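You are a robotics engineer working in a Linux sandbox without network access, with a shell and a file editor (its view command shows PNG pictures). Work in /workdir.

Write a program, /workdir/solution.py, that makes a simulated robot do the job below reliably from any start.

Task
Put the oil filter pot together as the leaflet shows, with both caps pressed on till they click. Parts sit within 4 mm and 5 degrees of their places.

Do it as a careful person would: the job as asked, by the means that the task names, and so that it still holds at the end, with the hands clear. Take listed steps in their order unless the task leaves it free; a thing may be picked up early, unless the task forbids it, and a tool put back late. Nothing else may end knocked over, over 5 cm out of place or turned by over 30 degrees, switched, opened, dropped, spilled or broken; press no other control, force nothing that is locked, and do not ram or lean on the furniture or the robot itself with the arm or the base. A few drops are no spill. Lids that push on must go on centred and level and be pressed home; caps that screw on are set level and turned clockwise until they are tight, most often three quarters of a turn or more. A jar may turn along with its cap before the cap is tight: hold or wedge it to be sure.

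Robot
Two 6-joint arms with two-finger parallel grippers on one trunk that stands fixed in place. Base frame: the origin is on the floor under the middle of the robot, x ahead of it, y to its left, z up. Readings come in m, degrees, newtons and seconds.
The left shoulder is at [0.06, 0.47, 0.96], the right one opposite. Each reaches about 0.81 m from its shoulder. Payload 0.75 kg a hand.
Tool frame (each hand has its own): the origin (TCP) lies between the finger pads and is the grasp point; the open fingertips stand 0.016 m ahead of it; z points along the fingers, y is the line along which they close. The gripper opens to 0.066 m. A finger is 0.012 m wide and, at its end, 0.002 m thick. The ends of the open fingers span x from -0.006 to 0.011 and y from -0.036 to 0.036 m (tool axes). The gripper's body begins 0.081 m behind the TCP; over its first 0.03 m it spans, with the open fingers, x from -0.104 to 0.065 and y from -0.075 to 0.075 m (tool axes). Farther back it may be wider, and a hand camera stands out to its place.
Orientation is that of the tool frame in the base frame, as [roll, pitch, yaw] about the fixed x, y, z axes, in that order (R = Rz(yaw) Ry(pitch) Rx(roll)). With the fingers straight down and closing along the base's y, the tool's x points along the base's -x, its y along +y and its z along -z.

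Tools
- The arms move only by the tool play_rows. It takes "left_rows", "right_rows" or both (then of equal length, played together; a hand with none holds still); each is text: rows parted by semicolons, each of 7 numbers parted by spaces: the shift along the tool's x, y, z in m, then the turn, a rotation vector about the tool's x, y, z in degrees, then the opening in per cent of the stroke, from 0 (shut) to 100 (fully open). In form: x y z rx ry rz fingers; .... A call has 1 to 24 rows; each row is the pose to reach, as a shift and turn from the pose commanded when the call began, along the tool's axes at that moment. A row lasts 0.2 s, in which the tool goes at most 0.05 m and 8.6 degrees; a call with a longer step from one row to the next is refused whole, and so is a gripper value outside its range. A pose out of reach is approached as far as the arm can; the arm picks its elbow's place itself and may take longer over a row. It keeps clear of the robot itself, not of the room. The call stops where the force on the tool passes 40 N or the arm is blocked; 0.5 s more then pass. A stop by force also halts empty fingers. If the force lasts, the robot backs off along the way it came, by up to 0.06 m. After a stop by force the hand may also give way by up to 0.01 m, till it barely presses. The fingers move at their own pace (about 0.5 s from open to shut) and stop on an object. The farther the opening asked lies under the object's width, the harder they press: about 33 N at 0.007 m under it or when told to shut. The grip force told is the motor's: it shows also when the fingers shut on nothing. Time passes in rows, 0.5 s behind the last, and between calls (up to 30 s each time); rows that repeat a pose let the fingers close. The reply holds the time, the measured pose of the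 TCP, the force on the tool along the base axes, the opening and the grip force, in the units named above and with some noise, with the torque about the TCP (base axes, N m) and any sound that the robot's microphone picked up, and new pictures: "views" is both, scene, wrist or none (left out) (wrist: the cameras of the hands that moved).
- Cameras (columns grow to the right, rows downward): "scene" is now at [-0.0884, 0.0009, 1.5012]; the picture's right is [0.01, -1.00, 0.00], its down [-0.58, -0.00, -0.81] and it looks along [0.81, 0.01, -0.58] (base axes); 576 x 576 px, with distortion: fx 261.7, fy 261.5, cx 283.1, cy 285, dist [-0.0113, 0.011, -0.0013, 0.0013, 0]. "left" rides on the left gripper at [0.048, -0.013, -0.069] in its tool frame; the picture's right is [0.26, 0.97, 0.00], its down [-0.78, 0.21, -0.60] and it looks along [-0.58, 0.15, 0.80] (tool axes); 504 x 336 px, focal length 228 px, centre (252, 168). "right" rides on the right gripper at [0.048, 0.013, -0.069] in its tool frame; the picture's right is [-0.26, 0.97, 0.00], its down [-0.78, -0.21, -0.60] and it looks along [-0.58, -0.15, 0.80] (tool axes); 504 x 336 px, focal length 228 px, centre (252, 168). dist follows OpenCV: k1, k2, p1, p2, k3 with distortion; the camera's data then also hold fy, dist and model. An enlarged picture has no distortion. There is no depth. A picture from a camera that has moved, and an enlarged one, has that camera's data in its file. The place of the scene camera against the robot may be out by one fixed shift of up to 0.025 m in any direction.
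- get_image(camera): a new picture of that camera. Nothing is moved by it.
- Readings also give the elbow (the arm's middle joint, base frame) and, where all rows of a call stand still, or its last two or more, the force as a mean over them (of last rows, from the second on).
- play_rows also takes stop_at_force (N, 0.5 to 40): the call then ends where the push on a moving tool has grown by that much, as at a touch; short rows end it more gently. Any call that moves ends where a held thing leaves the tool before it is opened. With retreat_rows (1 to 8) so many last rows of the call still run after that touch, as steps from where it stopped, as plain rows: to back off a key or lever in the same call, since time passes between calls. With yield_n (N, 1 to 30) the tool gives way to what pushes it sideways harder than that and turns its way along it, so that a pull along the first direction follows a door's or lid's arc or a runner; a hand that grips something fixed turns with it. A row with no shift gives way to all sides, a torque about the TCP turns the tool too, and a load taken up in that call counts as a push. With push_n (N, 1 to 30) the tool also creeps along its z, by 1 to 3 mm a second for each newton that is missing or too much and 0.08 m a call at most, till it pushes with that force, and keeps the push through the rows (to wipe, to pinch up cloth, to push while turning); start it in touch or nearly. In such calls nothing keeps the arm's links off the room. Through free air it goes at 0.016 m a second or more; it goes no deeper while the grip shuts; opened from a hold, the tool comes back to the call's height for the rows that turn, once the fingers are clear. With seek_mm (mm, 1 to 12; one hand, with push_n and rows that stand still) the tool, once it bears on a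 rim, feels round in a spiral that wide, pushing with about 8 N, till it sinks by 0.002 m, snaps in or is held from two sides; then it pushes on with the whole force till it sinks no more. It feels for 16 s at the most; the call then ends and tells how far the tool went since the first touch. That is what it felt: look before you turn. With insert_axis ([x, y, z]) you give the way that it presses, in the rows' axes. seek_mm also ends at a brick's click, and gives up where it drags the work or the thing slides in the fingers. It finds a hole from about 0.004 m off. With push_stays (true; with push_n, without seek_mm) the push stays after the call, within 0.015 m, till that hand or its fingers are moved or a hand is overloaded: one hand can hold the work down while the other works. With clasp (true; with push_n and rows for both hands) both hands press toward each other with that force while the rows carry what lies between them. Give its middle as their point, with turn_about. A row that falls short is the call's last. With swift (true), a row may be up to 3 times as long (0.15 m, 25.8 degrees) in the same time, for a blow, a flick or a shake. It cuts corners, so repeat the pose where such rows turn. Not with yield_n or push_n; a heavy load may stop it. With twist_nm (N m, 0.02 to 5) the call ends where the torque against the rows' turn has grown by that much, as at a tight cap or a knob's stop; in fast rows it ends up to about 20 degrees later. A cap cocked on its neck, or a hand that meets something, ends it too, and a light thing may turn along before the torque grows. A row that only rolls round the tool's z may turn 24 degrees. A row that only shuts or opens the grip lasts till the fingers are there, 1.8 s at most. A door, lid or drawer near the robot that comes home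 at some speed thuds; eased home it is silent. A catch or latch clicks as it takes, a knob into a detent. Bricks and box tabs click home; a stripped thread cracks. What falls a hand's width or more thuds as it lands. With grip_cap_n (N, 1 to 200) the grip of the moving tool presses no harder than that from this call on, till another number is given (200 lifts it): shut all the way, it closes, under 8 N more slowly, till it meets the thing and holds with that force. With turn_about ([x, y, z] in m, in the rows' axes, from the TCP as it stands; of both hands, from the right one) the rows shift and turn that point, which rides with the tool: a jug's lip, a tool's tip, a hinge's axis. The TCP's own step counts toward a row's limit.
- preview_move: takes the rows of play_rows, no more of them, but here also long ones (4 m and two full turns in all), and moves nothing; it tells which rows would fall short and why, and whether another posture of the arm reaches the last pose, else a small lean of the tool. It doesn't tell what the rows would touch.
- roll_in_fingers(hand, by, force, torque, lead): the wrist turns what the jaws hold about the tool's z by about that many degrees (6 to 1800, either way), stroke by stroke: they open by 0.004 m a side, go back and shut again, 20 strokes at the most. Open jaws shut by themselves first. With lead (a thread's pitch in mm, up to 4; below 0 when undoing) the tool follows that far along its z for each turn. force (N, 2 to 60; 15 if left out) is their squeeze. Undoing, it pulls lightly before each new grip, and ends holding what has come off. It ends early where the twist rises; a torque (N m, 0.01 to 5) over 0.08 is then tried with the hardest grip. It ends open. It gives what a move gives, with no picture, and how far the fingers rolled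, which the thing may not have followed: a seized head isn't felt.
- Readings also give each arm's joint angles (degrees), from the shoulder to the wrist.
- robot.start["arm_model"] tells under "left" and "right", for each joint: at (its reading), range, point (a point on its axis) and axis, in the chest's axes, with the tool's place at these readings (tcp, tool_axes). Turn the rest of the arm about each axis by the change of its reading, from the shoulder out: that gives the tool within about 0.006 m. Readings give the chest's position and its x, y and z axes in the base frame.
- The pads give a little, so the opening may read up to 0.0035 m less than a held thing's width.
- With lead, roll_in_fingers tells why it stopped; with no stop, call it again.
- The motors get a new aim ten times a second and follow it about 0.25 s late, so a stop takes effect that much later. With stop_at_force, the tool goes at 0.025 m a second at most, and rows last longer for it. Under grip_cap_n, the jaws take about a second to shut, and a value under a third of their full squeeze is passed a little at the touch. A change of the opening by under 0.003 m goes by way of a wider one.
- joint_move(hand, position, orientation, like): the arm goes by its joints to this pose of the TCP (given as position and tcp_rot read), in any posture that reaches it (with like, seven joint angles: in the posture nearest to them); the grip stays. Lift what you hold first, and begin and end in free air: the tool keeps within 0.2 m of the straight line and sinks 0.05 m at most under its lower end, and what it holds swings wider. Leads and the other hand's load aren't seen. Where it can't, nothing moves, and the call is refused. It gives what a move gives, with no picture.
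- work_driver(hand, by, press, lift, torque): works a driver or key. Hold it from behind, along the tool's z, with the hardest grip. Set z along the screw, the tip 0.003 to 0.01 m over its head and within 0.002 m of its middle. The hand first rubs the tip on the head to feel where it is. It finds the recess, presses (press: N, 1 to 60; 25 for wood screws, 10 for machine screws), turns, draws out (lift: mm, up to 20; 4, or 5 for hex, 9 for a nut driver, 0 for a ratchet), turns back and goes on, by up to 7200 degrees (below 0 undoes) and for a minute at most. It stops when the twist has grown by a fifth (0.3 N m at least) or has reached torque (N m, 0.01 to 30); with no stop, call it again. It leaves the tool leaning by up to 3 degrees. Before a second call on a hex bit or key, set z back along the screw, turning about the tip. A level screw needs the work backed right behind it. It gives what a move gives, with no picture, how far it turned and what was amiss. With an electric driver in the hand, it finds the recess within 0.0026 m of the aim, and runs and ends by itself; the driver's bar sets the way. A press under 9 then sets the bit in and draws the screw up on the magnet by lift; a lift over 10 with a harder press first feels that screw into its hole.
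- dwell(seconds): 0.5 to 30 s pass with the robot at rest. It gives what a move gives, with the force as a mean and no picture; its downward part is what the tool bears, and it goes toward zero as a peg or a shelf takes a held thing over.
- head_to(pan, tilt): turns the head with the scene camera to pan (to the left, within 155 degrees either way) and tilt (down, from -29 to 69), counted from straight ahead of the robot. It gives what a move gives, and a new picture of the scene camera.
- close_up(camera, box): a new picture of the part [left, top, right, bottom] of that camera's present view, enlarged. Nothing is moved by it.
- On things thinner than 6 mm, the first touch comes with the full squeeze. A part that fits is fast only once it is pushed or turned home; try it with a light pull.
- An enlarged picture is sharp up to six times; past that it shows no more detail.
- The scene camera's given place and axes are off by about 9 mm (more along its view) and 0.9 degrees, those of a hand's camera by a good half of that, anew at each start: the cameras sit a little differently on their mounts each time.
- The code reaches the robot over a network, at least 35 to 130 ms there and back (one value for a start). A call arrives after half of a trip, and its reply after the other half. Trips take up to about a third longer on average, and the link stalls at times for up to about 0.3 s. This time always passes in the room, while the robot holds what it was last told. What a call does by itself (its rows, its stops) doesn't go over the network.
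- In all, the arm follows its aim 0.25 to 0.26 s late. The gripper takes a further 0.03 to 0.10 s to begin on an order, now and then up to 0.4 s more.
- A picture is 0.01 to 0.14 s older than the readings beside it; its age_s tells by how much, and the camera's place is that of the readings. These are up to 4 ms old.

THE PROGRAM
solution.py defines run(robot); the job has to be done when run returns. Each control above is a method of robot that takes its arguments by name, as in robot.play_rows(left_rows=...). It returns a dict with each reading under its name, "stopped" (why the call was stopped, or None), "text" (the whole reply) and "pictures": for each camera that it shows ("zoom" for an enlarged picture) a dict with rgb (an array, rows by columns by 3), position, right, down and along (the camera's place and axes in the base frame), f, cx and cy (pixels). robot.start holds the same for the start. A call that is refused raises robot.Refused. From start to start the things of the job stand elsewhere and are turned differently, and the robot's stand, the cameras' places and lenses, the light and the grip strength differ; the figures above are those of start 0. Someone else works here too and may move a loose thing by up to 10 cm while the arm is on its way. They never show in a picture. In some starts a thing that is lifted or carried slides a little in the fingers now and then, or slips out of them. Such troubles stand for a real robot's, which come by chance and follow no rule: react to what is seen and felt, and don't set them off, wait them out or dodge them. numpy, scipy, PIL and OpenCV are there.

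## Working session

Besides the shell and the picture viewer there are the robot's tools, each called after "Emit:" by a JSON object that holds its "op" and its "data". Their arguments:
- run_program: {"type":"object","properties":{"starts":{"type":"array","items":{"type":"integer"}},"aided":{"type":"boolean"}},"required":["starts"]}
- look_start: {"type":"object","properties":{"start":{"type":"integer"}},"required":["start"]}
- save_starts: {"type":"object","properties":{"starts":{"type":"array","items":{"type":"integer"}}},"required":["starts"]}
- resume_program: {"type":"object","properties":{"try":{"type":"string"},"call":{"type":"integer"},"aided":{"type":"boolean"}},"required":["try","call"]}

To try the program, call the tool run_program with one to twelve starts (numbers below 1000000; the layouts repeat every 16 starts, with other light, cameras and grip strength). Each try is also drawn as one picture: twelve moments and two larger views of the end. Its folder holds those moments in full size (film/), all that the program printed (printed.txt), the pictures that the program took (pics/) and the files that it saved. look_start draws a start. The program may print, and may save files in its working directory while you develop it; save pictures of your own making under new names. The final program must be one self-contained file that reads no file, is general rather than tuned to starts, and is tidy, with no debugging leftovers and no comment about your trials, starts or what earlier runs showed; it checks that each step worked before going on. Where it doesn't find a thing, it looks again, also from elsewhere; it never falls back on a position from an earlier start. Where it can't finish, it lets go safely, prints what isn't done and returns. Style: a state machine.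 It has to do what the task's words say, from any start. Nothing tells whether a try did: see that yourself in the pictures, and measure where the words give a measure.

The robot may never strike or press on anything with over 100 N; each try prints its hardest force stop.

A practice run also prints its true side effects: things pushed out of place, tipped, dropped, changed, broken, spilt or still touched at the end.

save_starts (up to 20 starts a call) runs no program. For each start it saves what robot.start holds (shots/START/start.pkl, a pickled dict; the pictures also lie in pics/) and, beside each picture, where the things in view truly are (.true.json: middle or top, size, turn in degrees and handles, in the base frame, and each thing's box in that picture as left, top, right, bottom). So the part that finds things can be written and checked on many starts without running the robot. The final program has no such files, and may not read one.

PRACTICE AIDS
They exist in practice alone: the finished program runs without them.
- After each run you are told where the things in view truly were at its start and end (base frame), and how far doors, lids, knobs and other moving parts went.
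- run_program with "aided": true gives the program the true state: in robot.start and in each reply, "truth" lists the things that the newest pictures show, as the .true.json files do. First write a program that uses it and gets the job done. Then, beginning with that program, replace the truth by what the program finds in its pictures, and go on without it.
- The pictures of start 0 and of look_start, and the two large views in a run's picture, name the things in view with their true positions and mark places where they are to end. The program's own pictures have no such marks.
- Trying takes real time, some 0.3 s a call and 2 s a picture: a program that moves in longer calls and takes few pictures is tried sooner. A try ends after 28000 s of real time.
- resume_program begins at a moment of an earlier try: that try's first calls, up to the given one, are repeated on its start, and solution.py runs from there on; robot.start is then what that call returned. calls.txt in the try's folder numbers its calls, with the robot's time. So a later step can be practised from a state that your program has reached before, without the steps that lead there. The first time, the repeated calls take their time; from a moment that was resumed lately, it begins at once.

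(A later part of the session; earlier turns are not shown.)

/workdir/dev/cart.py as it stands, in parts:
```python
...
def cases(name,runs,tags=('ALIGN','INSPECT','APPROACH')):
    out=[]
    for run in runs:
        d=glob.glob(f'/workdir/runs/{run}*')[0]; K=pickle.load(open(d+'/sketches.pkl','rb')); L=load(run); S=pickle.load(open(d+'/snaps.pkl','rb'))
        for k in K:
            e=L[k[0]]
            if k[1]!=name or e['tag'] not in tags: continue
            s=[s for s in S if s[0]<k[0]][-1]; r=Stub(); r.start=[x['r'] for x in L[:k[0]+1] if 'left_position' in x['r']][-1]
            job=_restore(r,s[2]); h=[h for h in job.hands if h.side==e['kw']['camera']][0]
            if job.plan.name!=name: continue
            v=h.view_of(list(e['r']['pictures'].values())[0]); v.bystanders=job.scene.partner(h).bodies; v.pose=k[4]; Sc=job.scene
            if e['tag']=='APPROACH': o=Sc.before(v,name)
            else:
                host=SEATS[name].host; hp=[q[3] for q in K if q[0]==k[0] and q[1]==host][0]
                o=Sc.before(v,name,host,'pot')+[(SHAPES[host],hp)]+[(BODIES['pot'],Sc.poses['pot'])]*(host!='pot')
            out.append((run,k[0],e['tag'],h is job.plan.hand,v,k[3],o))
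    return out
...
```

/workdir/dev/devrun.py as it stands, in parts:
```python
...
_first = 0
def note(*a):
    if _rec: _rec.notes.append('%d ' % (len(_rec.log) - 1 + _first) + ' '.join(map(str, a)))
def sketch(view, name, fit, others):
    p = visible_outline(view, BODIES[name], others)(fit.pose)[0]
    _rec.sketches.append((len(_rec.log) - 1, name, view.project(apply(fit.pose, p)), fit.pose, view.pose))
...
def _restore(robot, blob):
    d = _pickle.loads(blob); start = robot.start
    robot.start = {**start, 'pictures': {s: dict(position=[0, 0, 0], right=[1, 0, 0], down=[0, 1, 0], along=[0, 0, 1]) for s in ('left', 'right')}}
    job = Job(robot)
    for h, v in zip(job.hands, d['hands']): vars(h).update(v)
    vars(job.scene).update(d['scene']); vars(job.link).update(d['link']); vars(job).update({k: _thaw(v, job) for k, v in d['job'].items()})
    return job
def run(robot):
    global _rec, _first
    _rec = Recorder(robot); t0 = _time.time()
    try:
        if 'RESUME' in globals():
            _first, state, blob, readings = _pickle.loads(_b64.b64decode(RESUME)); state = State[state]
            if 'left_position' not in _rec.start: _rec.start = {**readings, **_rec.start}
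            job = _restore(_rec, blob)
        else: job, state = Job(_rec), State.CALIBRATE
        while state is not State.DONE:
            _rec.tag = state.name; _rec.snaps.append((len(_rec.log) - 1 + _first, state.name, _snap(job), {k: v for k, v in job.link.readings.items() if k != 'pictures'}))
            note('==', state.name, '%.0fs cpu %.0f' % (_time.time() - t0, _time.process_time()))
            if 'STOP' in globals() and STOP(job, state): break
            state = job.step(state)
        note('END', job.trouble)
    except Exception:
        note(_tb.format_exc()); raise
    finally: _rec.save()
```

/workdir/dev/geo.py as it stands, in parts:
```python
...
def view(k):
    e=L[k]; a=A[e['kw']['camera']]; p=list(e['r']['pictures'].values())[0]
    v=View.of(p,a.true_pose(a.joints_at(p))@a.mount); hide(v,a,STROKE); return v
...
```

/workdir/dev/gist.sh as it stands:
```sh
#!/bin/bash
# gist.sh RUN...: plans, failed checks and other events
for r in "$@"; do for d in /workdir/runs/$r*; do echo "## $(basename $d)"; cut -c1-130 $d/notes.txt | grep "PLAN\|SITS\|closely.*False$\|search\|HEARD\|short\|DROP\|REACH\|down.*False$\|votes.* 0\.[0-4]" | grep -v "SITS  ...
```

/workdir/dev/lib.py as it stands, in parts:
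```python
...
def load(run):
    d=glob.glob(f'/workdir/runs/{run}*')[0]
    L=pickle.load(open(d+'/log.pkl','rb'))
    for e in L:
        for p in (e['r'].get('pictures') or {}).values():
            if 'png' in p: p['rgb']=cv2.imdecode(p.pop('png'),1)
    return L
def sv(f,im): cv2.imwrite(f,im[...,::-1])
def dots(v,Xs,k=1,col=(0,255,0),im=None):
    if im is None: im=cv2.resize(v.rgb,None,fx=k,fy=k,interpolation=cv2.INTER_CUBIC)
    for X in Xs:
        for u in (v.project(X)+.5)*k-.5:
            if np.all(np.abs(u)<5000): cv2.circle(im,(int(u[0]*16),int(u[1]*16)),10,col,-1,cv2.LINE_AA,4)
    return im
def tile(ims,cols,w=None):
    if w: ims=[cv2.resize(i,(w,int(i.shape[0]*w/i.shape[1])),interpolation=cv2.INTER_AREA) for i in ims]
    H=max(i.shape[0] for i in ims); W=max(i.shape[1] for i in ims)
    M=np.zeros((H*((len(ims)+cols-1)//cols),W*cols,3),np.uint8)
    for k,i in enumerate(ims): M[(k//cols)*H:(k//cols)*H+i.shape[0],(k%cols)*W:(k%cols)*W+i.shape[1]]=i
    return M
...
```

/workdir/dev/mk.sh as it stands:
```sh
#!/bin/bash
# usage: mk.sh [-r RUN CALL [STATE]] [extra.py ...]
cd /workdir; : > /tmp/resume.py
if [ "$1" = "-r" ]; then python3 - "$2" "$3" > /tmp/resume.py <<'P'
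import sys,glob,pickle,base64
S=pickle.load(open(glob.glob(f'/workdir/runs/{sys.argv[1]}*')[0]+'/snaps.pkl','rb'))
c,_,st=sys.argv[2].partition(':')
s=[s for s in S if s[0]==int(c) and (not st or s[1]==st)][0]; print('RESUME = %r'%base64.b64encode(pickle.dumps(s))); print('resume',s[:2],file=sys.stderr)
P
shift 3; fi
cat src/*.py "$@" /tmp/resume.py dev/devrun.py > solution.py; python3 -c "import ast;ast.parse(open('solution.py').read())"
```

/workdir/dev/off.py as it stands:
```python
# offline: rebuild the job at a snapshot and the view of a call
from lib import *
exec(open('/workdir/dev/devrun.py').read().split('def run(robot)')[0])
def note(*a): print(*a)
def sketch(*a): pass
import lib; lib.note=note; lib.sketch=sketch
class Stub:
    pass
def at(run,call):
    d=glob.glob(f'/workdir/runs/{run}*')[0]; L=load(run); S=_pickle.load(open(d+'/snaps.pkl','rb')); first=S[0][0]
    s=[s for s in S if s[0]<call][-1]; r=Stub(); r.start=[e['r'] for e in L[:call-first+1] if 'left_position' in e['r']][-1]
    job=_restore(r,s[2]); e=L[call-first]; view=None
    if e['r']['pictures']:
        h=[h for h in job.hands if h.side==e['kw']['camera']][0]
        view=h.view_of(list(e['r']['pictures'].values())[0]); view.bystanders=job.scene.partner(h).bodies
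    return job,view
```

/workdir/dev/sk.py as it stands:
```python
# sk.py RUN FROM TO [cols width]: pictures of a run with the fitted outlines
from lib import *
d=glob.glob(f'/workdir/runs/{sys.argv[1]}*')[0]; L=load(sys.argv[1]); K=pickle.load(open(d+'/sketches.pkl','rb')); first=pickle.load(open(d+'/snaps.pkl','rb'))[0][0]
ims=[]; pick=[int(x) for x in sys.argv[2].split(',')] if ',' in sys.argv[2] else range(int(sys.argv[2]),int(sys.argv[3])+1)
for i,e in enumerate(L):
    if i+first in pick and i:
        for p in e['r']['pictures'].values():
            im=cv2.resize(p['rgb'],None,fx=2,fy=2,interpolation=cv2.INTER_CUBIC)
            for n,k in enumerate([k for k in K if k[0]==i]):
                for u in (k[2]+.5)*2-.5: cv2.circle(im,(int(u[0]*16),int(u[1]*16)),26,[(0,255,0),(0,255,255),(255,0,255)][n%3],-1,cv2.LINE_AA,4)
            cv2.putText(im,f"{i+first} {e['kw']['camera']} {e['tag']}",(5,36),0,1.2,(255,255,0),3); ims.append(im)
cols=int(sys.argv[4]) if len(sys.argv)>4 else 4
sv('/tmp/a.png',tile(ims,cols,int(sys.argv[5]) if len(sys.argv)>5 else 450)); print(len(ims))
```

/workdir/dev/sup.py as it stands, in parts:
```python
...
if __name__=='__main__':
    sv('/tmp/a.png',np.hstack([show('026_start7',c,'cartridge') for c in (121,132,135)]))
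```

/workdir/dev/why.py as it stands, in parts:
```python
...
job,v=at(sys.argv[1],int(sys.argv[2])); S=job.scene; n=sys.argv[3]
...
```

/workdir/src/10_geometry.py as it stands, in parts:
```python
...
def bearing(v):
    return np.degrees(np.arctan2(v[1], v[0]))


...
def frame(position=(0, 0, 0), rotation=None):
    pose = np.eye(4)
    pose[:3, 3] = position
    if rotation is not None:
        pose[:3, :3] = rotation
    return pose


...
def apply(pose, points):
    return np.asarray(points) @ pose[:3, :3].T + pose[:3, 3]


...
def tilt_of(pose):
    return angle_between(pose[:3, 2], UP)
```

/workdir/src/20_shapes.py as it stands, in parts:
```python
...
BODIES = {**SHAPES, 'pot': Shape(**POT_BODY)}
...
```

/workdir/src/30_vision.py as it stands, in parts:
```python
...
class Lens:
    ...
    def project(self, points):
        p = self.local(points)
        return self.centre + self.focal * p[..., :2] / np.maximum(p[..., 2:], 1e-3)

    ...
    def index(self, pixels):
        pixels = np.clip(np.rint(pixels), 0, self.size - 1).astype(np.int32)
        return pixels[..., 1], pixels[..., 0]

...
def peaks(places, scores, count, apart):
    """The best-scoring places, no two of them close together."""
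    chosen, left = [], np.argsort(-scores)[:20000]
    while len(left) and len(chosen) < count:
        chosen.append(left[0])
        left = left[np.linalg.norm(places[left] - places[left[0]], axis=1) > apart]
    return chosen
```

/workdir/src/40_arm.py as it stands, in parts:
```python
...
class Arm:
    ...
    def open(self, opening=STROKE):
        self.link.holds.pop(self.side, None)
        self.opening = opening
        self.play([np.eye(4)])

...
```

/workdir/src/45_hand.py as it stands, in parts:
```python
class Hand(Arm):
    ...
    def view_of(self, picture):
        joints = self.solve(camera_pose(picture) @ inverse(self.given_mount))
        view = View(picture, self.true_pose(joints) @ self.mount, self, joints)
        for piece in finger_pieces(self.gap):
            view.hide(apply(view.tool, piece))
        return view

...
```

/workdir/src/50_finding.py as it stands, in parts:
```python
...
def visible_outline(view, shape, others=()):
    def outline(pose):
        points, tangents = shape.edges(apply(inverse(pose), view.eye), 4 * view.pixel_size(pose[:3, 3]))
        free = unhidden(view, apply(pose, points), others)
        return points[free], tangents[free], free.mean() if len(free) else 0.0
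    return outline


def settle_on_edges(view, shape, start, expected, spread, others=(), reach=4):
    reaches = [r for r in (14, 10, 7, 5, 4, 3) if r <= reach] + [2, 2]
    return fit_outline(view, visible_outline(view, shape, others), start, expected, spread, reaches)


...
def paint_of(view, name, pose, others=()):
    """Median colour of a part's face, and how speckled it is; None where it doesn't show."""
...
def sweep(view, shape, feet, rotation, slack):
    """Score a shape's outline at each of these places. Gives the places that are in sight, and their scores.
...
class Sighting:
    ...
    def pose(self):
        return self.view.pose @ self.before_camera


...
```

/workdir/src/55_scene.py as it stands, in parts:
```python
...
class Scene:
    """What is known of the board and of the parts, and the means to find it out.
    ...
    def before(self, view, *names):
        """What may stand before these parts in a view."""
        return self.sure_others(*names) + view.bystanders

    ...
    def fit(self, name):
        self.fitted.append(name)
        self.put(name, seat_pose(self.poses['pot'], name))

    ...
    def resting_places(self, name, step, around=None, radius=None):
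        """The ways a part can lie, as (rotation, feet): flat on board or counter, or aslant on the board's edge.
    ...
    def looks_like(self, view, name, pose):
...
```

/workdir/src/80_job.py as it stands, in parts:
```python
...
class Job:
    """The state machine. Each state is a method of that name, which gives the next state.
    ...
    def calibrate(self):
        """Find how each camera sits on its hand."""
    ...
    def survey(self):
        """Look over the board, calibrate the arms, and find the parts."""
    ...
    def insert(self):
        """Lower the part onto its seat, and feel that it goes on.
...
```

```bash
cd /workdir/dev; export OMP_NUM_THREADS=1 OPENBLAS_NUM_THREADS=1; cat > sur.py <<'E'
# sur.py RUN: replay the first survey
from lib import *
import lib
L=load(sys.argv[1])
class Replay:
    class Refused(Exception): pass
    def __init__(s): s.start=L[0]['r']; s.i=0
    def __getattr__(s,name):
        def call(**kw):
            s.i+=1; assert L[s.i]['name']==name,(s.i,name); return L[s.i]['r']
        return call
old=lib.rough_sightings; seen=set()
def rough(view,name):
    r=old(view,name)
    if (id(view),name) not in seen:
        seen.add((id(view),name))
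        for s in r: print('  view',job.scene.surveyed.index(view),view.hand.side,name,(s.pose[:3,3]*1000).round(),'sup %.2f seen %.2f tilt %.1f'%(s.fit.support,s.fit.seen,tilt_of(s.pose)))
    return r
lib.rough_sightings=rough
fl=Scene.find_large
def f(s,v): fl(s,v); print('found',{n:(p[:2,3]*1000).round().tolist() for n,p in s.poses.items()},[h.errors[:6].round(1) for h in s.hands])
Scene.find_large=f
job=Job(Replay()); job.calibrate()
try: job.survey()
except AssertionError as e: print('diverged',e)
sv('/tmp/a.png',tile([v.rgb for v in job.scene.surveyed if len(sys.argv)<3 or v.hand.side==sys.argv[2]],4,420))
E
python3 sur.py 028_start16 right
```

```text
  view 0 left pot [536. -22. 936.] sup 0.79 seen 0.66 tilt 1.8
  view 0 left pot [536. -22. 936.] sup 0.79 seen 0.66 tilt 1.8
  view 0 left pot [529.   5. 946.] sup 0.64 seen 0.67 tilt 1.5
  view 1 left pot [540. -35. 934.] sup 0.75 seen 1.00 tilt 2.4
  view 1 left pot [540. -36. 934.] sup 0.75 seen 1.00 tilt 2.3
  view 1 left pot [541. -35. 935.] sup 0.73 seen 1.00 tilt 2.8
  view 1 left pot [540. -35. 935.] sup 0.75 seen 1.00 tilt 2.7
  view 2 left pot [550. -28. 933.] sup 0.75 seen 1.00 tilt 3.1
  view 2 left bowl [522. 421. 930.] sup 0.84 seen 0.99 tilt 2.6
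  view 2 left strainer [542. 412. 940.] sup 0.58 seen 1.00 tilt 3.5
  view 3 left bowl [517. 422. 932.] sup 0.81 seen 0.59 tilt 2.2
  view 4 left bowl [516. 417. 928.] sup 0.76 seen 0.78 tilt 1.2
  view 5 right pot [531. -23. 911.] sup 0.74 seen 0.50 tilt 1.5
  view 5 right strainer [ 489. -269.  928.] sup 0.92 seen 0.94 tilt 1.6
  view 5 right strainer [ 515. -267.  906.] sup 0.57 seen 0.98 tilt 8.2
  view 5 right strainer [ 457. -270.  958.] sup 0.58 seen 0.88 tilt 5.2
  view 6 right strainer [ 488. -269.  928.] sup 0.93 seen 1.00 tilt 1.5
  view 6 right strainer [ 513. -282.  897.] sup 0.55 seen 1.00 tilt 7.6
  view 7 right pot [508. -35. 926.] sup 0.81 seen 0.69 tilt 1.6
  view 7 right pot [524. -21. 916.] sup 0.66 seen 0.71 tilt 2.1
  view 7 right pot [530. -14. 911.] sup 0.57 seen 0.73 tilt 2.6
  view 7 right pot [524. -22. 916.] sup 0.66 seen 0.71 tilt 2.4
  view 7 right strainer [ 490. -267.  930.] sup 0.96 seen 0.63 tilt 1.6
  view 8 right pot [508. -37. 924.] sup 0.79 seen 0.82 tilt 1.8
  view 8 right pot [508. -29. 918.] sup 0.60 seen 0.85 tilt 1.2
  view 8 right pot [505. -47. 929.] sup 0.57 seen 0.79 tilt 1.2
found {'strainer': [486.0, -258.0], 'pot': [507.0, -27.0], 'bowl': [502.0, 422.0]} [array([-0.5, -0.3,  0.5,  0.1,  2.4, -3.1]), array([ 0.3,  0.1, -0.3,  1. , -0.7,  1.4])]
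  view 9 left pot [506. -26. 926.] sup 0.69 seen 0.77 tilt 0.1
  view 9 left pot [506. -26. 926.] sup 0.70 seen 0.77 tilt 0.1
  view 9 left pot [502.  -1. 937.] sup 0.60 seen 0.76 tilt 1.5
  view 10 left pot [504. -24. 929.] sup 0.74 seen 0.69 tilt 0.2
  view 10 left pot [505. -24. 929.] sup 0.74 seen 0.69 tilt 0.2
  view 10 left pot [504. -24. 929.] sup 0.74 seen 0.69 tilt 0.2
  view 10 left pot [505. -25. 928.] sup 0.74 seen 0.68 tilt 0.1
  view 11 left pot [508. -28. 925.] sup 0.73 seen 1.00 tilt 0.5
  view 11 left pot [508. -28. 925.] sup 0.73 seen 1.00 tilt 0.5
  view 11 left bowl [502. 421. 926.] sup 0.74 seen 0.57 tilt 0.4
  view 12 left bowl [503. 422. 926.] sup 0.80 seen 1.00 tilt 0.3
  view 13 left bowl [502. 422. 926.] sup 0.79 seen 0.96 tilt 0.3
  view 14 right strainer [ 487. -259.  925.] sup 0.93 seen 1.00 tilt 0.2
  view 14 right strainer [ 502. -253.  913.] sup 0.56 seen 1.00 tilt 7.6
  view 15 right strainer [ 488. -258.  926.] sup 0.97 seen 0.98 tilt 0.4
  view 15 right lid [ 532. -425.  925.] sup 0.68 seen 0.87 tilt 1.2
  view 16 right pot [510. -27. 922.] sup 0.61 seen 1.00 tilt 1.5
  view 16 right pot [509. -27. 925.] sup 0.60 seen 1.00 tilt 0.8
  view 16 right strainer [ 487. -259.  925.] sup 0.98 seen 0.97 tilt 0.5
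  view 17 right pot [509. -26. 925.] sup 0.69 seen 1.00 tilt 0.7
  view 17 right pot [509. -26. 925.] sup 0.69 seen 1.00 tilt 0.7
  view 17 right pot [515. -17. 921.] sup 0.55 seen 1.00 tilt 1.0
found {'strainer': [486.0, -258.0], 'pot': [507.0, -27.0], 'bowl': [503.0, 421.0], 'lid': [532.0, -425.0]} [array([-0.4, -0.1,  0.4,  0. ,  2.4, -3.2]), array([ 0.1,  0.2, -0.7,  1.1, -0.3,  0.8])]
spout 90 1.54 -0.39
votes support disc 2 1.15
votes felt ring 11 1.1
votes cartridge 3 1.09
votes clamp cap 2 1.23
votes spout cap 9 1.24
{'strainer': [486.0, -258.0, 926.0], 'pot': [507.0, -27.0, 926.0], 'bowl': [503.0, 421.0, 926.0], 'lid': [532.0, -425.0, 926.0], 'support disc': [455.0, 209.0, 926.0], 'felt ring': [597.0, 269.0, 924.0], 'cartridge': [419.0, 289.0, 924.0], 'clamp cap': [618.0, 98.0, 914.0], 'spout cap': [378.0, 111.0, 914.0]} set()
```

View /tmp/a.png

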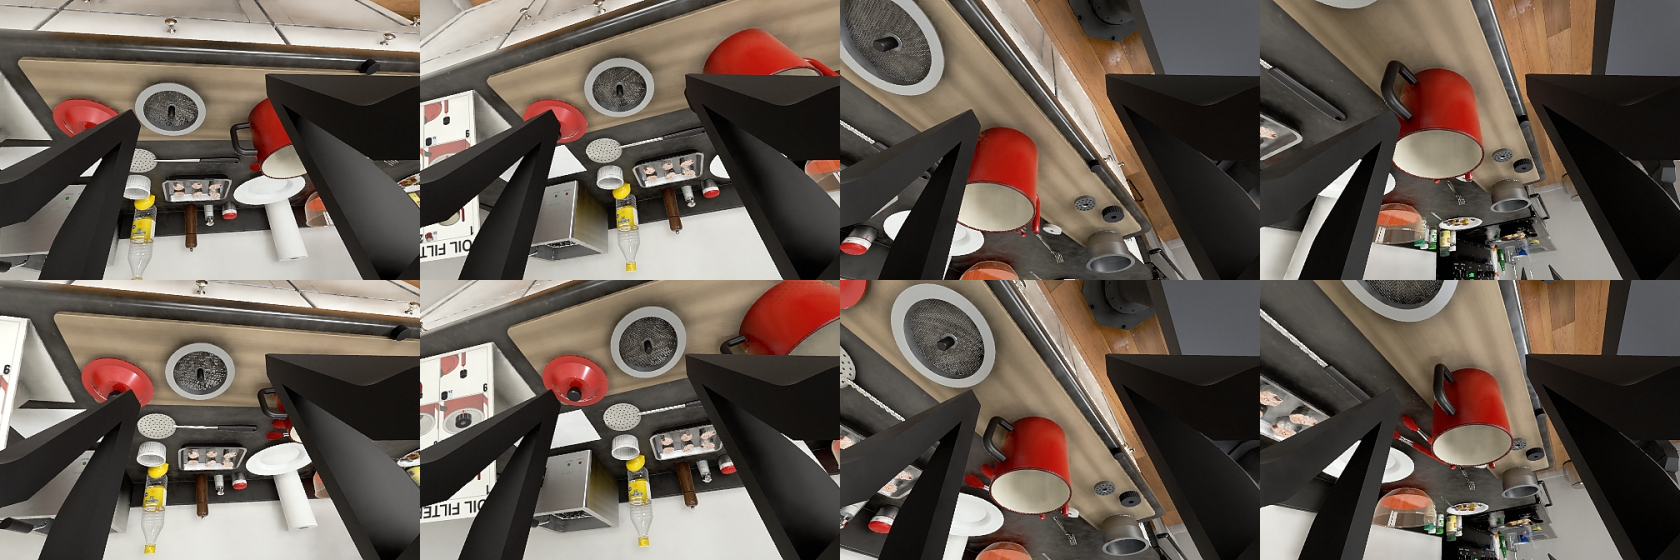

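```bash
cd /workdir/dev; export OMP_NUM_THREADS=1 OPENBLAS_NUM_THREADS=1; (python3 mock.py 2 3:1 > /tmp/m1.txt 2>&1 &  python3 mock.py 6:2 12:3 > /tmp/m2.txt 2>&1; wait); cat /tmp/m1.txt /tmp/m2.txt | cut -c1-220; cd ..; dev/mk.sh
```

```text
2 0 {} OK sim 287s calls 140 pics 59 cpu 14 worst 4.2 ('PRESS', 'spout cap', 133) searches 0
3 1 {'bowl': 'move', 'felt ring': 'slip', 'cartridge': 'slide'} OK sim 343s calls 167 pics 68 cpu 25 worst 2.0 ('INSERT', 'clamp cap', 89) searches 2
6 2 {'strainer': 'slide', 'cartridge': 'move', 'lid': 'move', 'pot': 'move2', 'after': 6} OK sim 312s calls 153 pics 76 cpu 16 worst 4.2 ('INSERT', 'spout cap', 145) searches 3
12 3 {'bowl': 'slip', 'lid': 'move', 'cartridge': 'move'} OK sim 292s calls 148 pics 70 cpu 19 worst 3.8 ('INSERT', 'spout cap', 140) searches 3
```

Emit:
{"op": "run_program", "data": {"starts": [25,27,30,45]}}

```text
start 25: the program ran to its end; ended at 344 s after 179 calls; force stops 0; side effects: none; picture: runs/029_start25/film.png
truly, at the start (base frame, m): oil filter pot middle [0.41, 0.118, 0.988], turned -90.0 degrees; filter bowl middle [0.43, 0.575, 0.962], turned 39.0 degrees; support disc middle [0.311, 0.319, 0.93], turned -17.0 degrees; felt filter ring middle [0.522, 0.121, 0.919], turned -171.0 degrees; charcoal cartridge middle [0.302, 0.087, 0.935], turned 6.0 degrees; mesh strainer middle [0.395, -0.098, 0.941], turned -90.0 degrees; oil pot lid middle [0.369, -0.293, 0.951], turned 172.0 degrees; clamp cap middle [0.398, 0.41, 0.933], turned -128.0 degrees; spout cap middle [0.509, 0.381, 0.923], turned -118.0 degrees; oil pot leaflet middle [0.403, -0.603, 1.047], turned -95.0 degrees; oil pot board middle [0.395, 0.12, 0.92], turned -90.0 degrees; sheet of paper towel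 middle [0.605, -0.46, 0.914], its own corners [[0.53, -0.32, 0.914], [0.53, -0.6, 0.914], [0.68, -0.6, 0.914], [0.68, -0.32, 0.915]], 100% lying open; tongs middle [0.6, 0.245, 0.929], turned -86.0 degrees; corner drawer middle [0.477, -0.609, 0.772], slid to 0.0 (shut 0.0, open 0.38)
truly, at the end (base frame, m): oil filter pot middle [0.354, 0.22, 0.988], turned -93.0 degrees; filter bowl middle [0.355, 0.22, 1.018], turned 119.0 degrees; charcoal cartridge middle [0.355, 0.219, 1.014], turned 123.0 degrees; mesh strainer middle [0.355, 0.22, 1.055], turned -149.0 degrees; oil pot lid middle [0.369, -0.293, 0.951], turned 172.0 degrees; clamp cap middle [0.355, 0.22, 1.031], turned -127.0 degrees; spout cap middle [0.509, 0.381, 0.923], turned -118.0 degrees; oil pot leaflet middle [0.403, -0.603, 1.047], turned -95.0 degrees
truly, parts that move: corner drawer slides from 0 (shut) to 380 (open) mm: 0 at the start, 0 to 0 on the way, 0 at the end; utensil drawer slides from 0 (shut) to 380 (open) mm: 0 at the start, 0 to 0 on the way, 0 at the end; middle drawer slides from 0 (shut) to 380 (open) mm: 0 at the start, 0 to 0 on the way, 0 at the end
Trouble: there is no way to bring the lid to its place.
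Not done: lid, spout cap not in place.

start 27: the program ran to its end; ended at 134 s after 58 calls; force stops 0; side effects: none; picture: runs/029_start27/film.png
truly, at the start (base frame, m): oil filter pot middle [0.403, 0.116, 0.988], turned -90.0 degrees; filter bowl middle [0.337, 0.531, 0.962], turned -3.0 degrees; support disc middle [0.428, 0.299, 0.93], turned 149.0 degrees; felt filter ring middle [0.438, 0.384, 0.931], turned -90.0 degrees; charcoal cartridge middle [0.338, 0.384, 0.935], turned -90.0 degrees; mesh strainer middle [0.387, -0.099, 0.941], turned -90.0 degrees; oil pot lid middle [0.386, -0.271, 0.951], turned -90.0 degrees; clamp cap middle [0.523, 0.408, 0.921], turned -98.0 degrees; spout cap middle [0.276, 0.296, 0.923], turned 2.0 degrees; oil pot leaflet middle [0.41, -0.628, 1.047], turned -87.0 degrees; oil pot board middle [0.388, 0.119, 0.92], turned -90.0 degrees; sheet of paper towel middle [0.605, -0.46, 0.914], its own corners [[0.53, -0.32, 0.914], [0.53, -0.6, 0.914], [0.68, -0.6, 0.914], [0.68, -0.32, 0.915]], 100% lying open; deep fryer heat dial middle [0.698, -0.565, 1.004], turned to 270.0 degrees (shut 270.0, open 0.0); tongs middle [0.6, 0.245, 0.929], turned -86.0 degrees; corner drawer middle [0.477, -0.609, 0.772], slid to 0.0 (shut 0.0, open 0.38)
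truly, at the end (base frame, m): oil filter pot middle [0.403, 0.116, 0.988], turned -90.0 degrees; filter bowl middle [0.337, 0.531, 0.962], turned -3.0 degrees; support disc middle [0.428, 0.299, 0.93], turned 149.0 degrees; felt filter ring middle [0.438, 0.384, 0.931], turned -90.0 degrees; charcoal cartridge middle [0.338, 0.384, 0.935], turned -90.0 degrees; mesh strainer middle [0.387, -0.099, 0.941], turned -90.0 degrees; oil pot lid middle [0.386, -0.271, 0.951], turned -90.0 degrees; clamp cap middle [0.523, 0.408, 0.921], turned -98.0 degrees; spout cap middle [0.276, 0.296, 0.923], turned 2.0 degrees; oil pot leaflet middle [0.41, -0.628, 1.047], turned -87.0 degrees
truly, parts that move: deep fryer heat dial turns from 270 (shut) to 0 (open) degrees: 270 at the start, 270 to 270 on the way, 270 at the end; corner drawer slides from 0 (shut) to 380 (open) mm: 0 at the start, 0 to 0 on the way, 0 at the end; utensil drawer slides from 0 (shut) to 380 (open) mm: 0 at the start, 0 to 0 on the way, 0 at the end; middle drawer slides from 0 (shut) to 380 (open) mm: 0 at the start, 0 to 0 on the way, 0 at the end; narrow drawer slides from 0 (shut) to 380 (open) mm: 0 at the start, 0 to 0 on the way, 0 at the end
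Trouble: the spout cap isn't to be found.
Not done: bowl, support disc, felt ring, cartridge, clamp cap, strainer, lid, spout cap not in place.

start 30: the program ran to its end; ended at 403 s after 255 calls; force stops 0; side effects: none; picture: runs/029_start30/film.png
truly, at the start (base frame, m): oil filter pot middle [0.454, -0.022, 0.988], turned -90.0 degrees; filter bowl middle [0.502, 0.381, 0.962], turned 78.0 degrees; support disc middle [0.39, 0.155, 0.93], turned -90.0 degrees; felt filter ring middle [0.551, 0.229, 0.927], turned 156.0 degrees; charcoal cartridge middle [0.39, 0.245, 0.935], turned -90.0 degrees; mesh strainer middle [0.437, -0.238, 0.941], turned -90.0 degrees; oil pot lid middle [0.469, -0.422, 0.951], turned -81.0 degrees; clamp cap middle [0.37, 0.309, 0.933], turned 77.0 degrees; spout cap middle [0.557, 0.152, 0.923], turned 63.0 degrees; oil pot board middle [0.439, -0.02, 0.92], turned -90.0 degrees
truly, at the end (base frame, m): oil filter pot middle [0.401, 0.025, 0.988], turned -114.0 degrees; filter bowl middle [0.404, 0.026, 1.018], turned 24.0 degrees; support disc middle [0.405, 0.027, 0.99], turned -134.0 degrees; felt filter ring middle [0.405, 0.026, 1.0], turned 113.0 degrees; charcoal cartridge middle [0.404, 0.026, 1.014], turned -135.0 degrees; mesh strainer middle [0.404, 0.026, 1.055], turned -34.0 degrees; oil pot lid middle [0.404, 0.025, 1.075], turned -24.0 degrees; clamp cap middle [0.404, 0.026, 1.031], turned -19.0 degrees; spout cap middle [0.445, 0.122, 1.038], turned 0.0 degrees
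truly, parts that move: utensil drawer slides from 0 (shut) to 380 (open) mm: 0 at the start, 0 to 0 on the way, 0 at the end; middle drawer slides from 0 (shut) to 380 (open) mm: 0 at the start, 0 to 0 on the way, 0 at the end
Done: all parts are in place, and both caps have clicked.

start 45: the program ran to its end; ended at 564 s after 317 calls; force stops 0; side effects: none; picture: runs/029_start45/film.png
truly, at the start (base frame, m): oil filter pot middle [0.488, 0.132, 0.988], turned 124.0 degrees; filter bowl middle [0.499, 0.568, 0.962], turned 155.0 degrees; support disc middle [0.455, 0.316, 0.93], turned 179.0 degrees; felt filter ring middle [0.631, 0.376, 0.931], turned -11.0 degrees; charcoal cartridge middle [0.535, 0.379, 0.935], turned -119.0 degrees; mesh strainer middle [0.545, -0.098, 0.941], turned -90.0 degrees; oil pot lid middle [0.5, -0.286, 0.951], turned -77.0 degrees; clamp cap middle [0.665, 0.134, 0.921], turned 172.0 degrees; spout cap middle [0.587, 0.296, 0.935], turned 119.0 degrees; oil pot leaflet middle [0.554, -0.615, 1.047], turned -94.0 degrees; oil pot board middle [0.545, 0.12, 0.92], turned -90.0 degrees
truly, at the end (base frame, m): oil filter pot middle [0.5, 0.176, 0.988], turned -162.0 degrees; filter bowl middle [0.503, 0.177, 1.018], turned 124.0 degrees; mesh strainer middle [0.503, 0.177, 1.055], turned -12.0 degrees; oil pot lid middle [0.502, 0.177, 1.075], turned 122.0 degrees; spout cap middle [0.601, 0.209, 1.038], turned 90.0 degrees
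truly, parts that move: utensil drawer slides from 0 (shut) to 380 (open) mm: 0 at the start, 0 to 0 on the way, 0 at the end; middle drawer slides from 0 (shut) to 380 (open) mm: 0 at the start, 0 to 0 on the way, 0 at the end
Done: all parts are in place, and both caps have clicked.
```

```bash
cd /workdir; dev/gist.sh 029; cut -c1-330 runs/029_start27/notes.txt | head -70; cut -c1-130 runs/029_start25/notes.txt | sed -n '1,45p'; tail -5 runs/029_start25/notes.txt
```

```text
## 029_start25
25 votes spout cap 9 0.4;25 pot L RELAY 0.1/0 ;37 search pot L 0.73 0.94 ;43 bowl L 0.3/0 ;65 support disc L 6.1/20 ;83 felt ring L 3.5/15 ;103 cartridge L 4.3/20 ;106 closely L cartridge False;108 closely L cartridge False;108 search cartridge L 0.81 0.69 ;110 cartridge L 4.2/5 ;129 clamp cap L 0.5/0 ;148 strainer L 2.8/35 ;
## 029_start27
25 votes spout cap 9 0.1;25 search spout cap R 0.66 0.93 ;27 search spout cap R 0.71 0.85 ;28 search spout cap R 0.59 0.97 ;32 closely R spout cap False;33 closely R spout cap False;33 search spout cap L 0.54 0.91 ;36 search spout cap L 0.64 0.96 ;38 search spout cap R 0.58 0.99 ;40 search spout cap R 0.67 1.0 ;42 search spout cap L 0.64 0.95 ;44 search spout cap L 0.66 0.96 ;46 search spout cap R 0.52 0.97 ;48 search spout cap L 0.69 0.61 ;50 search spout cap R 0.5 0.8 ;52 search spout cap L 0.76 0.98 ;54 search spout cap L 0.65 0.93 ;
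## 029_start30
25 pot R RELAY 1.9/30 ;36 search pot R 0.72 0.85 ;41 bowl L 4.1/25 ;43 closely L bowl False;45 closely L bowl False;45 search bowl L 0.76 0.67 ;47 bowl L 4.1/25 ;54 DROPPED bowl ;56 search bowl L 0.74 0.83 ;59 bowl L 4.1/25 ;79 support disc L 4.4/20 ;98 felt ring L 4.6/20 ;116 cartridge L 4.6/20 ;134 clamp cap L 0.9/20 ;166 strainer R 3.7/30 ;191 lid R 4.4/35 ;193 lid R 4.4/35 ;221 spout cap L 1.4/15 ;
## 029_start45
45 pot L RELAY 1.9/30 ;57 search pot L 0.77 0.88 ;62 clamp cap L RELAY 7.5/35 ;79 pot L RELAY 1.9/30 ;90 search pot L 0.77 0.86 ;95 bowl L 1.5/20 ;120 support disc L 3.7/15 ;138 felt ring L 3.4/15 ;157 cartridge L 3.7/15 ;175 clamp cap L 1.1/15 ;197 strainer R RELAY 4.8/25 ;211 strainer L 2.9/35 ;242 lid R RELAY 5.8/25 ;257 lid L 4.4/35 ;284 spout cap L 7.2/45 ;
0 == CALIBRATE 0s cpu 1
6 == SURVEY 24s cpu 1
25 spout 88 0.38 -0.14
25 votes support disc 5 1.47
25 votes felt ring 5 1.46
25 votes cartridge 9 0.98
25 votes clamp cap 5 1.33
25 votes spout cap 9 0.1
25 {'strainer': [397.0, -110.0, 926.0], 'pot': [417.0, 108.0, 926.0], 'lid': [393.0, -282.0, 926.0], 'bowl': [352.0, 522.0, 926.0], 'support disc': [445.0, 292.0, 926.0], 'felt ring': [454.0, 378.0, 928.0], 'cartridge': [356.0, 376.0, 925.0], 'clamp cap': [538.0, 403.0, 916.0], 'spout cap': [612.0, 51.0, 914.0]} {'spout cap'}
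25 == CHOOSE 117s cpu 33
25 == SEARCH 117s cpu 33
25 search spout cap right 0.66 0.93 [0.61 0.04 0.94]
25 go right 1 3
27 search spout cap right 0.71 0.85 [0.59 0.07 0.94]
28 search spout cap right 0.59 0.97 [ 0.39 -0.46  0.94]
28 go right 3 2
32 closely right spout cap False
33 closely right spout cap False
33 search spout cap left 0.54 0.91 [0.47 0.6  0.94]
33 go left 1 21
36 search spout cap left 0.64 0.96 [0.36 0.25 0.95]
36 go left 1 21
38 search spout cap right 0.58 0.99 [ 0.54 -0.23  0.94]
38 go right 3 0
40 search spout cap right 0.67 1.0 [ 0.36 -0.05  0.95]
40 go right 3 3
42 search spout cap left 0.64 0.95 [0.59 0.1  0.94]
42 go left 1 21
44 search spout cap left 0.66 0.96 [0.56 0.37 0.94]
44 go left 1 21
46 search spout cap right 0.52 0.97 [ 0.58 -0.45  0.94]
46 go right 3 1
48 search spout cap left 0.69 0.61 [0.35 0.45 0.94]
48 go left 1 6
50 search spout cap right 0.5 0.8 [ 0.34 -0.3   0.94]
50 go right 3 7
52 search spout cap left 0.76 0.98 [0.4  0.64 0.95]
52 go left 1 7
54 search spout cap left 0.65 0.93 [0.64 0.59 0.94]
54 go left 1 21
56 == GIVE_UP 268s cpu 41
56 == WITHDRAW 268s cpu 41
56 go left 1 21
57 go right 3 3
58 END the spout cap isn't to be found
0 == CALIBRATE 0s cpu 1
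6 == SURVEY 27s cpu 1
25 spout 90 -0.04 -0.23
25 votes support disc 9 0.6
25 votes felt ring 8 1.2
25 votes cartridge 9 0.88
25 votes clamp cap 4 1.4
25 votes spout cap 9 0.4
25 {'strainer': [398.0, -100.0, 926.0], 'pot': [414.0, 116.0, 926.0], 'lid': [371.0, -295.0, 926.0], 'bowl': [429.0, 570.0, 926.0]
25 == CHOOSE 130s cpu 34
25 PLAN pot left False 0.1 lean 0 [355. 215. 926.]
25 == APPROACH 146s cpu 49
25 go left 1 21
29 closely left pot [-5.3 -2.2 -1.9 -0.8  0.1]
29 == GRASP 195s cpu 50
33 down False [0.1 1.4 1.8] 0.0022 True
33 == SLIDE_POT 204s cpu 50
34 slid None [0.5 0.2 6.7] 0.0029
35 slid [ 2.5  2.4 -0.7] 0.0022
37 == CHOOSE 224s cpu 50
37 == SEARCH 224s cpu 50
37 search pot left 0.73 0.94 [0.42 0.22 1.05]
37 go left 1 14
41 closely left pot [-0.2  0.2 -0.1  0.1  0.1]
41 face left 0.61 0.88
41 go left 1 21
43 spout 80 0.05 0.02
43 == CHOOSE 246s cpu 54
43 PLAN bowl left True 0.3 lean 0 [356. 217. 984.]
43 == APPROACH 265s cpu 72
43 go left 1 11
45 closely left bowl [ 2.4  5.9 -1.1  0.2  0.2]
45 == GRASP 293s cpu 73
50 down False [-0.1  0.4  0. ] 0.0112 True
50 lift [11. 28.]
51 == CARRY 307s cpu 73
51 go left 3 4
52 face right 0.24 0.65
52 go right 1 3
53 == ALIGN 321s cpu 73
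54    left bowl sup 0.69 0.58 seen 0.24 [-0.8 -0.2 -0.3  0.4  0.3]
54    left pot sup 0.00 0.00 seen 0.00 [0. 0. 0. 0. 0.]
55    right bowl sup 0.71 0.68 seen 0.80 [ 5.6  1.8  2.3  0.5 -0.3]
55    right pot sup 0.81 0.75 seen 0.68 [ 3.6  0.7 -0.2 -0.4  0. ]
55 measured [0, 0, 1] [ 21.5 -17.5  -0. ] 156.4 2.2
177 == GIVE_UP 702s cpu 89
177 == WITHDRAW 702s cpu 89
177 go left 1 11
178 go right 1 20
179 END there is no way to bring the lid to its place
```

```bash
cd /workdir/dev; python3 sk.py 029_start27 7 58 5 380
```

```text
25
```

View /tmp/a.png

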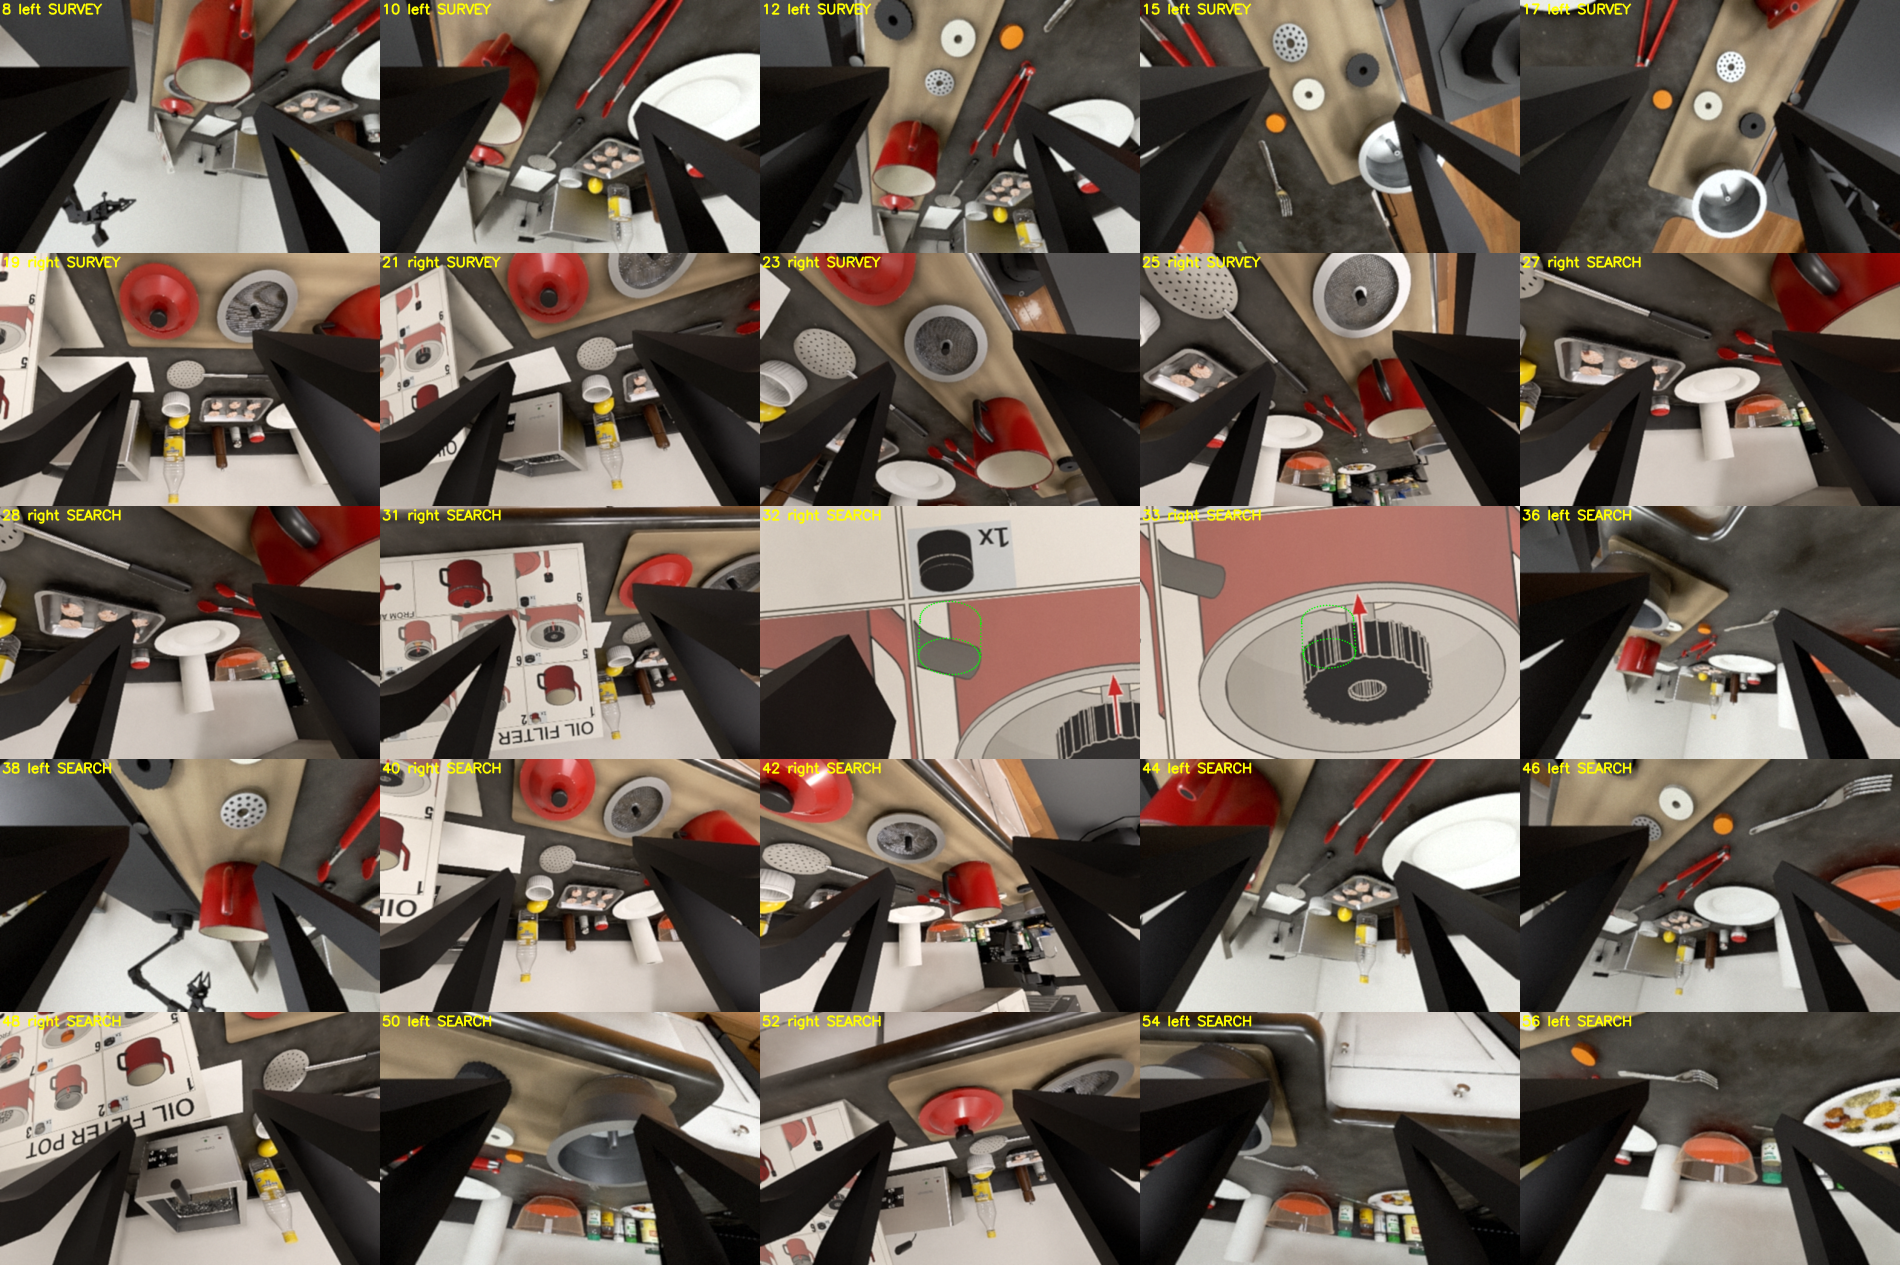

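```bash
cd /workdir/dev; export OMP_NUM_THREADS=1 OPENBLAS_NUM_THREADS=1; cat why.py; cat > /tmp/t.py <<'E'
import sys; sys.path.insert(0,'/workdir/dev')
from lib import *
import lib
exec(open('/workdir/dev/devrun.py').read().split('def run(robot)')[0].replace('def note(','def _n(').replace('def sketch(','def _s('))
run='029_start27'; L=load(run); S=pickle.load(open(glob.glob(f'/workdir/runs/{run}*')[0]+'/snaps.pkl','rb'))
class Rb: start=L[0]['r']
job=_restore(Rb,[s for s in S if s[1]=='SEARCH'][0][2]); sc=job.scene
print('board',sc.board[:3,3],bearing(sc.board[:,0]),[h.errors.round(3) for h in job.hands])
ims=[]; guess=np.array([.276+.017,.296-.007,.914]); name='spout cap'
for c in (12,15,17,38):
    h=job.hands[0]; job.link.readings=L[c-1]['r']; v=h.view_of(L[c]['r']['pictures']['left']); v.bystanders=[]
    print(c,'dist',np.linalg.norm(guess-v.eye).round(2),'grain',round(v.grain,4),'px',v.project(guess).round())
    for rot,feet in list(sc.resting_places(name,.003,guess,.02))[:1]:
        f,s=sweep(v,BODIES[name],feet,rot,1)
        if len(f):
            P=frame(f[s.argmax()]); fit=settle_on_edges(v,BODIES[name],P,P,[.004,.004,.002,2.5,2.5,1],sc.before(v,name),4)
            print('   near: score %.2f'%s.max(),(P[:3,3]*1000).round(),'sup %.2f least %.2f seen %.2f'%(fit.support,fit.least,fit.seen),sc.looks_like(v,name,fit.pose),paint_of(v,name,fit.pose),sc.wood['left'])
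            im=dots(v,[apply(fit.pose,visible_outline(v,BODIES[name])(fit.pose)[0])],6); u=np.clip((v.project(guess)*6).astype(int),240,[504*6-240,336*6-240]); ims.append(im[u[1]-240:u[1]+240,u[0]-240:u[0]+240])
    for rot,feet in list(sc.resting_places(name,.003))[:1]:
        f,s=sweep(v,BODIES[name],feet,rot,1); print('   all',[((f[i]*1000).round().tolist(),round(s[i],2)) for i in peaks(f,s,6,.006)])
sv('/tmp/a.png',tile(ims,4))
E
python3 /tmp/t.py
```

```text
# why.py RUN CALL NAME [near]: why a part was or wasn't recognised
from off import *
job,v=at(sys.argv[1],int(sys.argv[2])); S=job.scene; n=sys.argv[3]
old=Scene.accepts
def acc(s,view,name,fit):
    p=paint_of(view,name,fit.pose,s.before(view,name)); r=old(s,view,name,fit)
    print('  ',fit.pose[:3,3].round(3),round(tilt_of(fit.pose),1),view.project(fit.pose[:3,3]).round(),'%.2f %.2f %.2f'%(fit.support,fit.least,fit.seen),p and ((p[0]/s.wood[view.hand.side]).round(2),round(p[1],2)),r); return r
Scene.accepts=acc
print(S.place(n) if n in S.poses else None)
if len(sys.argv)>4: print(S.pinpoint(v,n,S.poses[n]))
else: S.recognise(v,n)
board [0.4015096  0.23780306 0.926     ] 0.0 [array([-1.823,  1.123, -1.017,  6.155, -2.215,  1.553,  0.   ,  0.001,  0.002]), array([-0.871,  0.874, -0.881, -2.253,  0.915,  2.745, -0.   , -0.001,  0.   ])]
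12 dist 0.38 grain 0.006 px [134.  76.]
   near: score 0.29 [290. 286. 914.] sup 0.59 least 0.54 seen 0.60 False (array([124. , 125.5, 123. ]), 0.03633060853769301) [157. 138. 110.]
   all [([289.0, 286.0, 914.0], 0.29), ([295.0, 292.0, 926.0], 0.26), ([595.0, 355.0, 914.0], 0.22), ([646.0, 127.0, 914.0], 0.18), ([487.0, 133.0, 926.0], 0.15), ([286.0, 280.0, 914.0], 0.15)]
15 dist 0.34 grain 0.0062 px [316.  -3.]
   near: score 0.13 [299. 289. 926.] sup 0.00 least 0.00 seen 0.00 False None [157. 138. 110.]
   all [([613.0, 556.0, 914.0], 0.23), ([439.0, 577.0, 926.0], 0.19), ([631.0, 607.0, 914.0], 0.19), ([415.0, 643.0, 926.0], 0.16), ([634.0, 613.0, 914.0], 0.16), ([625.0, 610.0, 914.0], 0.14)]
17 dist 0.42 grain 0.0056 px [359. 130.]
   near: score 0.24 [293. 289. 914.] sup 0.46 least 0.10 seen 0.65 True (array([96., 97., 95.]), 0.036211699164345405) [157. 138. 110.]
   all [([301.0, 292.0, 926.0], 0.25), ([295.0, 289.0, 914.0], 0.23), ([277.0, 469.0, 914.0], 0.22), ([520.0, 427.0, 914.0], 0.2), ([271.0, 472.0, 914.0], 0.2), ([490.0, 559.0, 926.0], 0.18)]
38 dist 0.3 grain 0.0044 px [192.  81.]
   near: score 0.25 [293. 289. 914.] sup 0.44 least 0.33 seen 1.00 True (array([79.5, 79. , 75.5]), 0.03711066931742877) [157. 138. 110.]
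   all [([292.0, 289.0, 914.0], 0.26), ([301.0, 301.0, 926.0], 0.24), ([595.0, 88.0, 914.0], 0.19), ([394.0, -14.0, 926.0], 0.18), ([277.0, 277.0, 914.0], 0.18), ([397.0, 16.0, 926.0], 0.17)]
```

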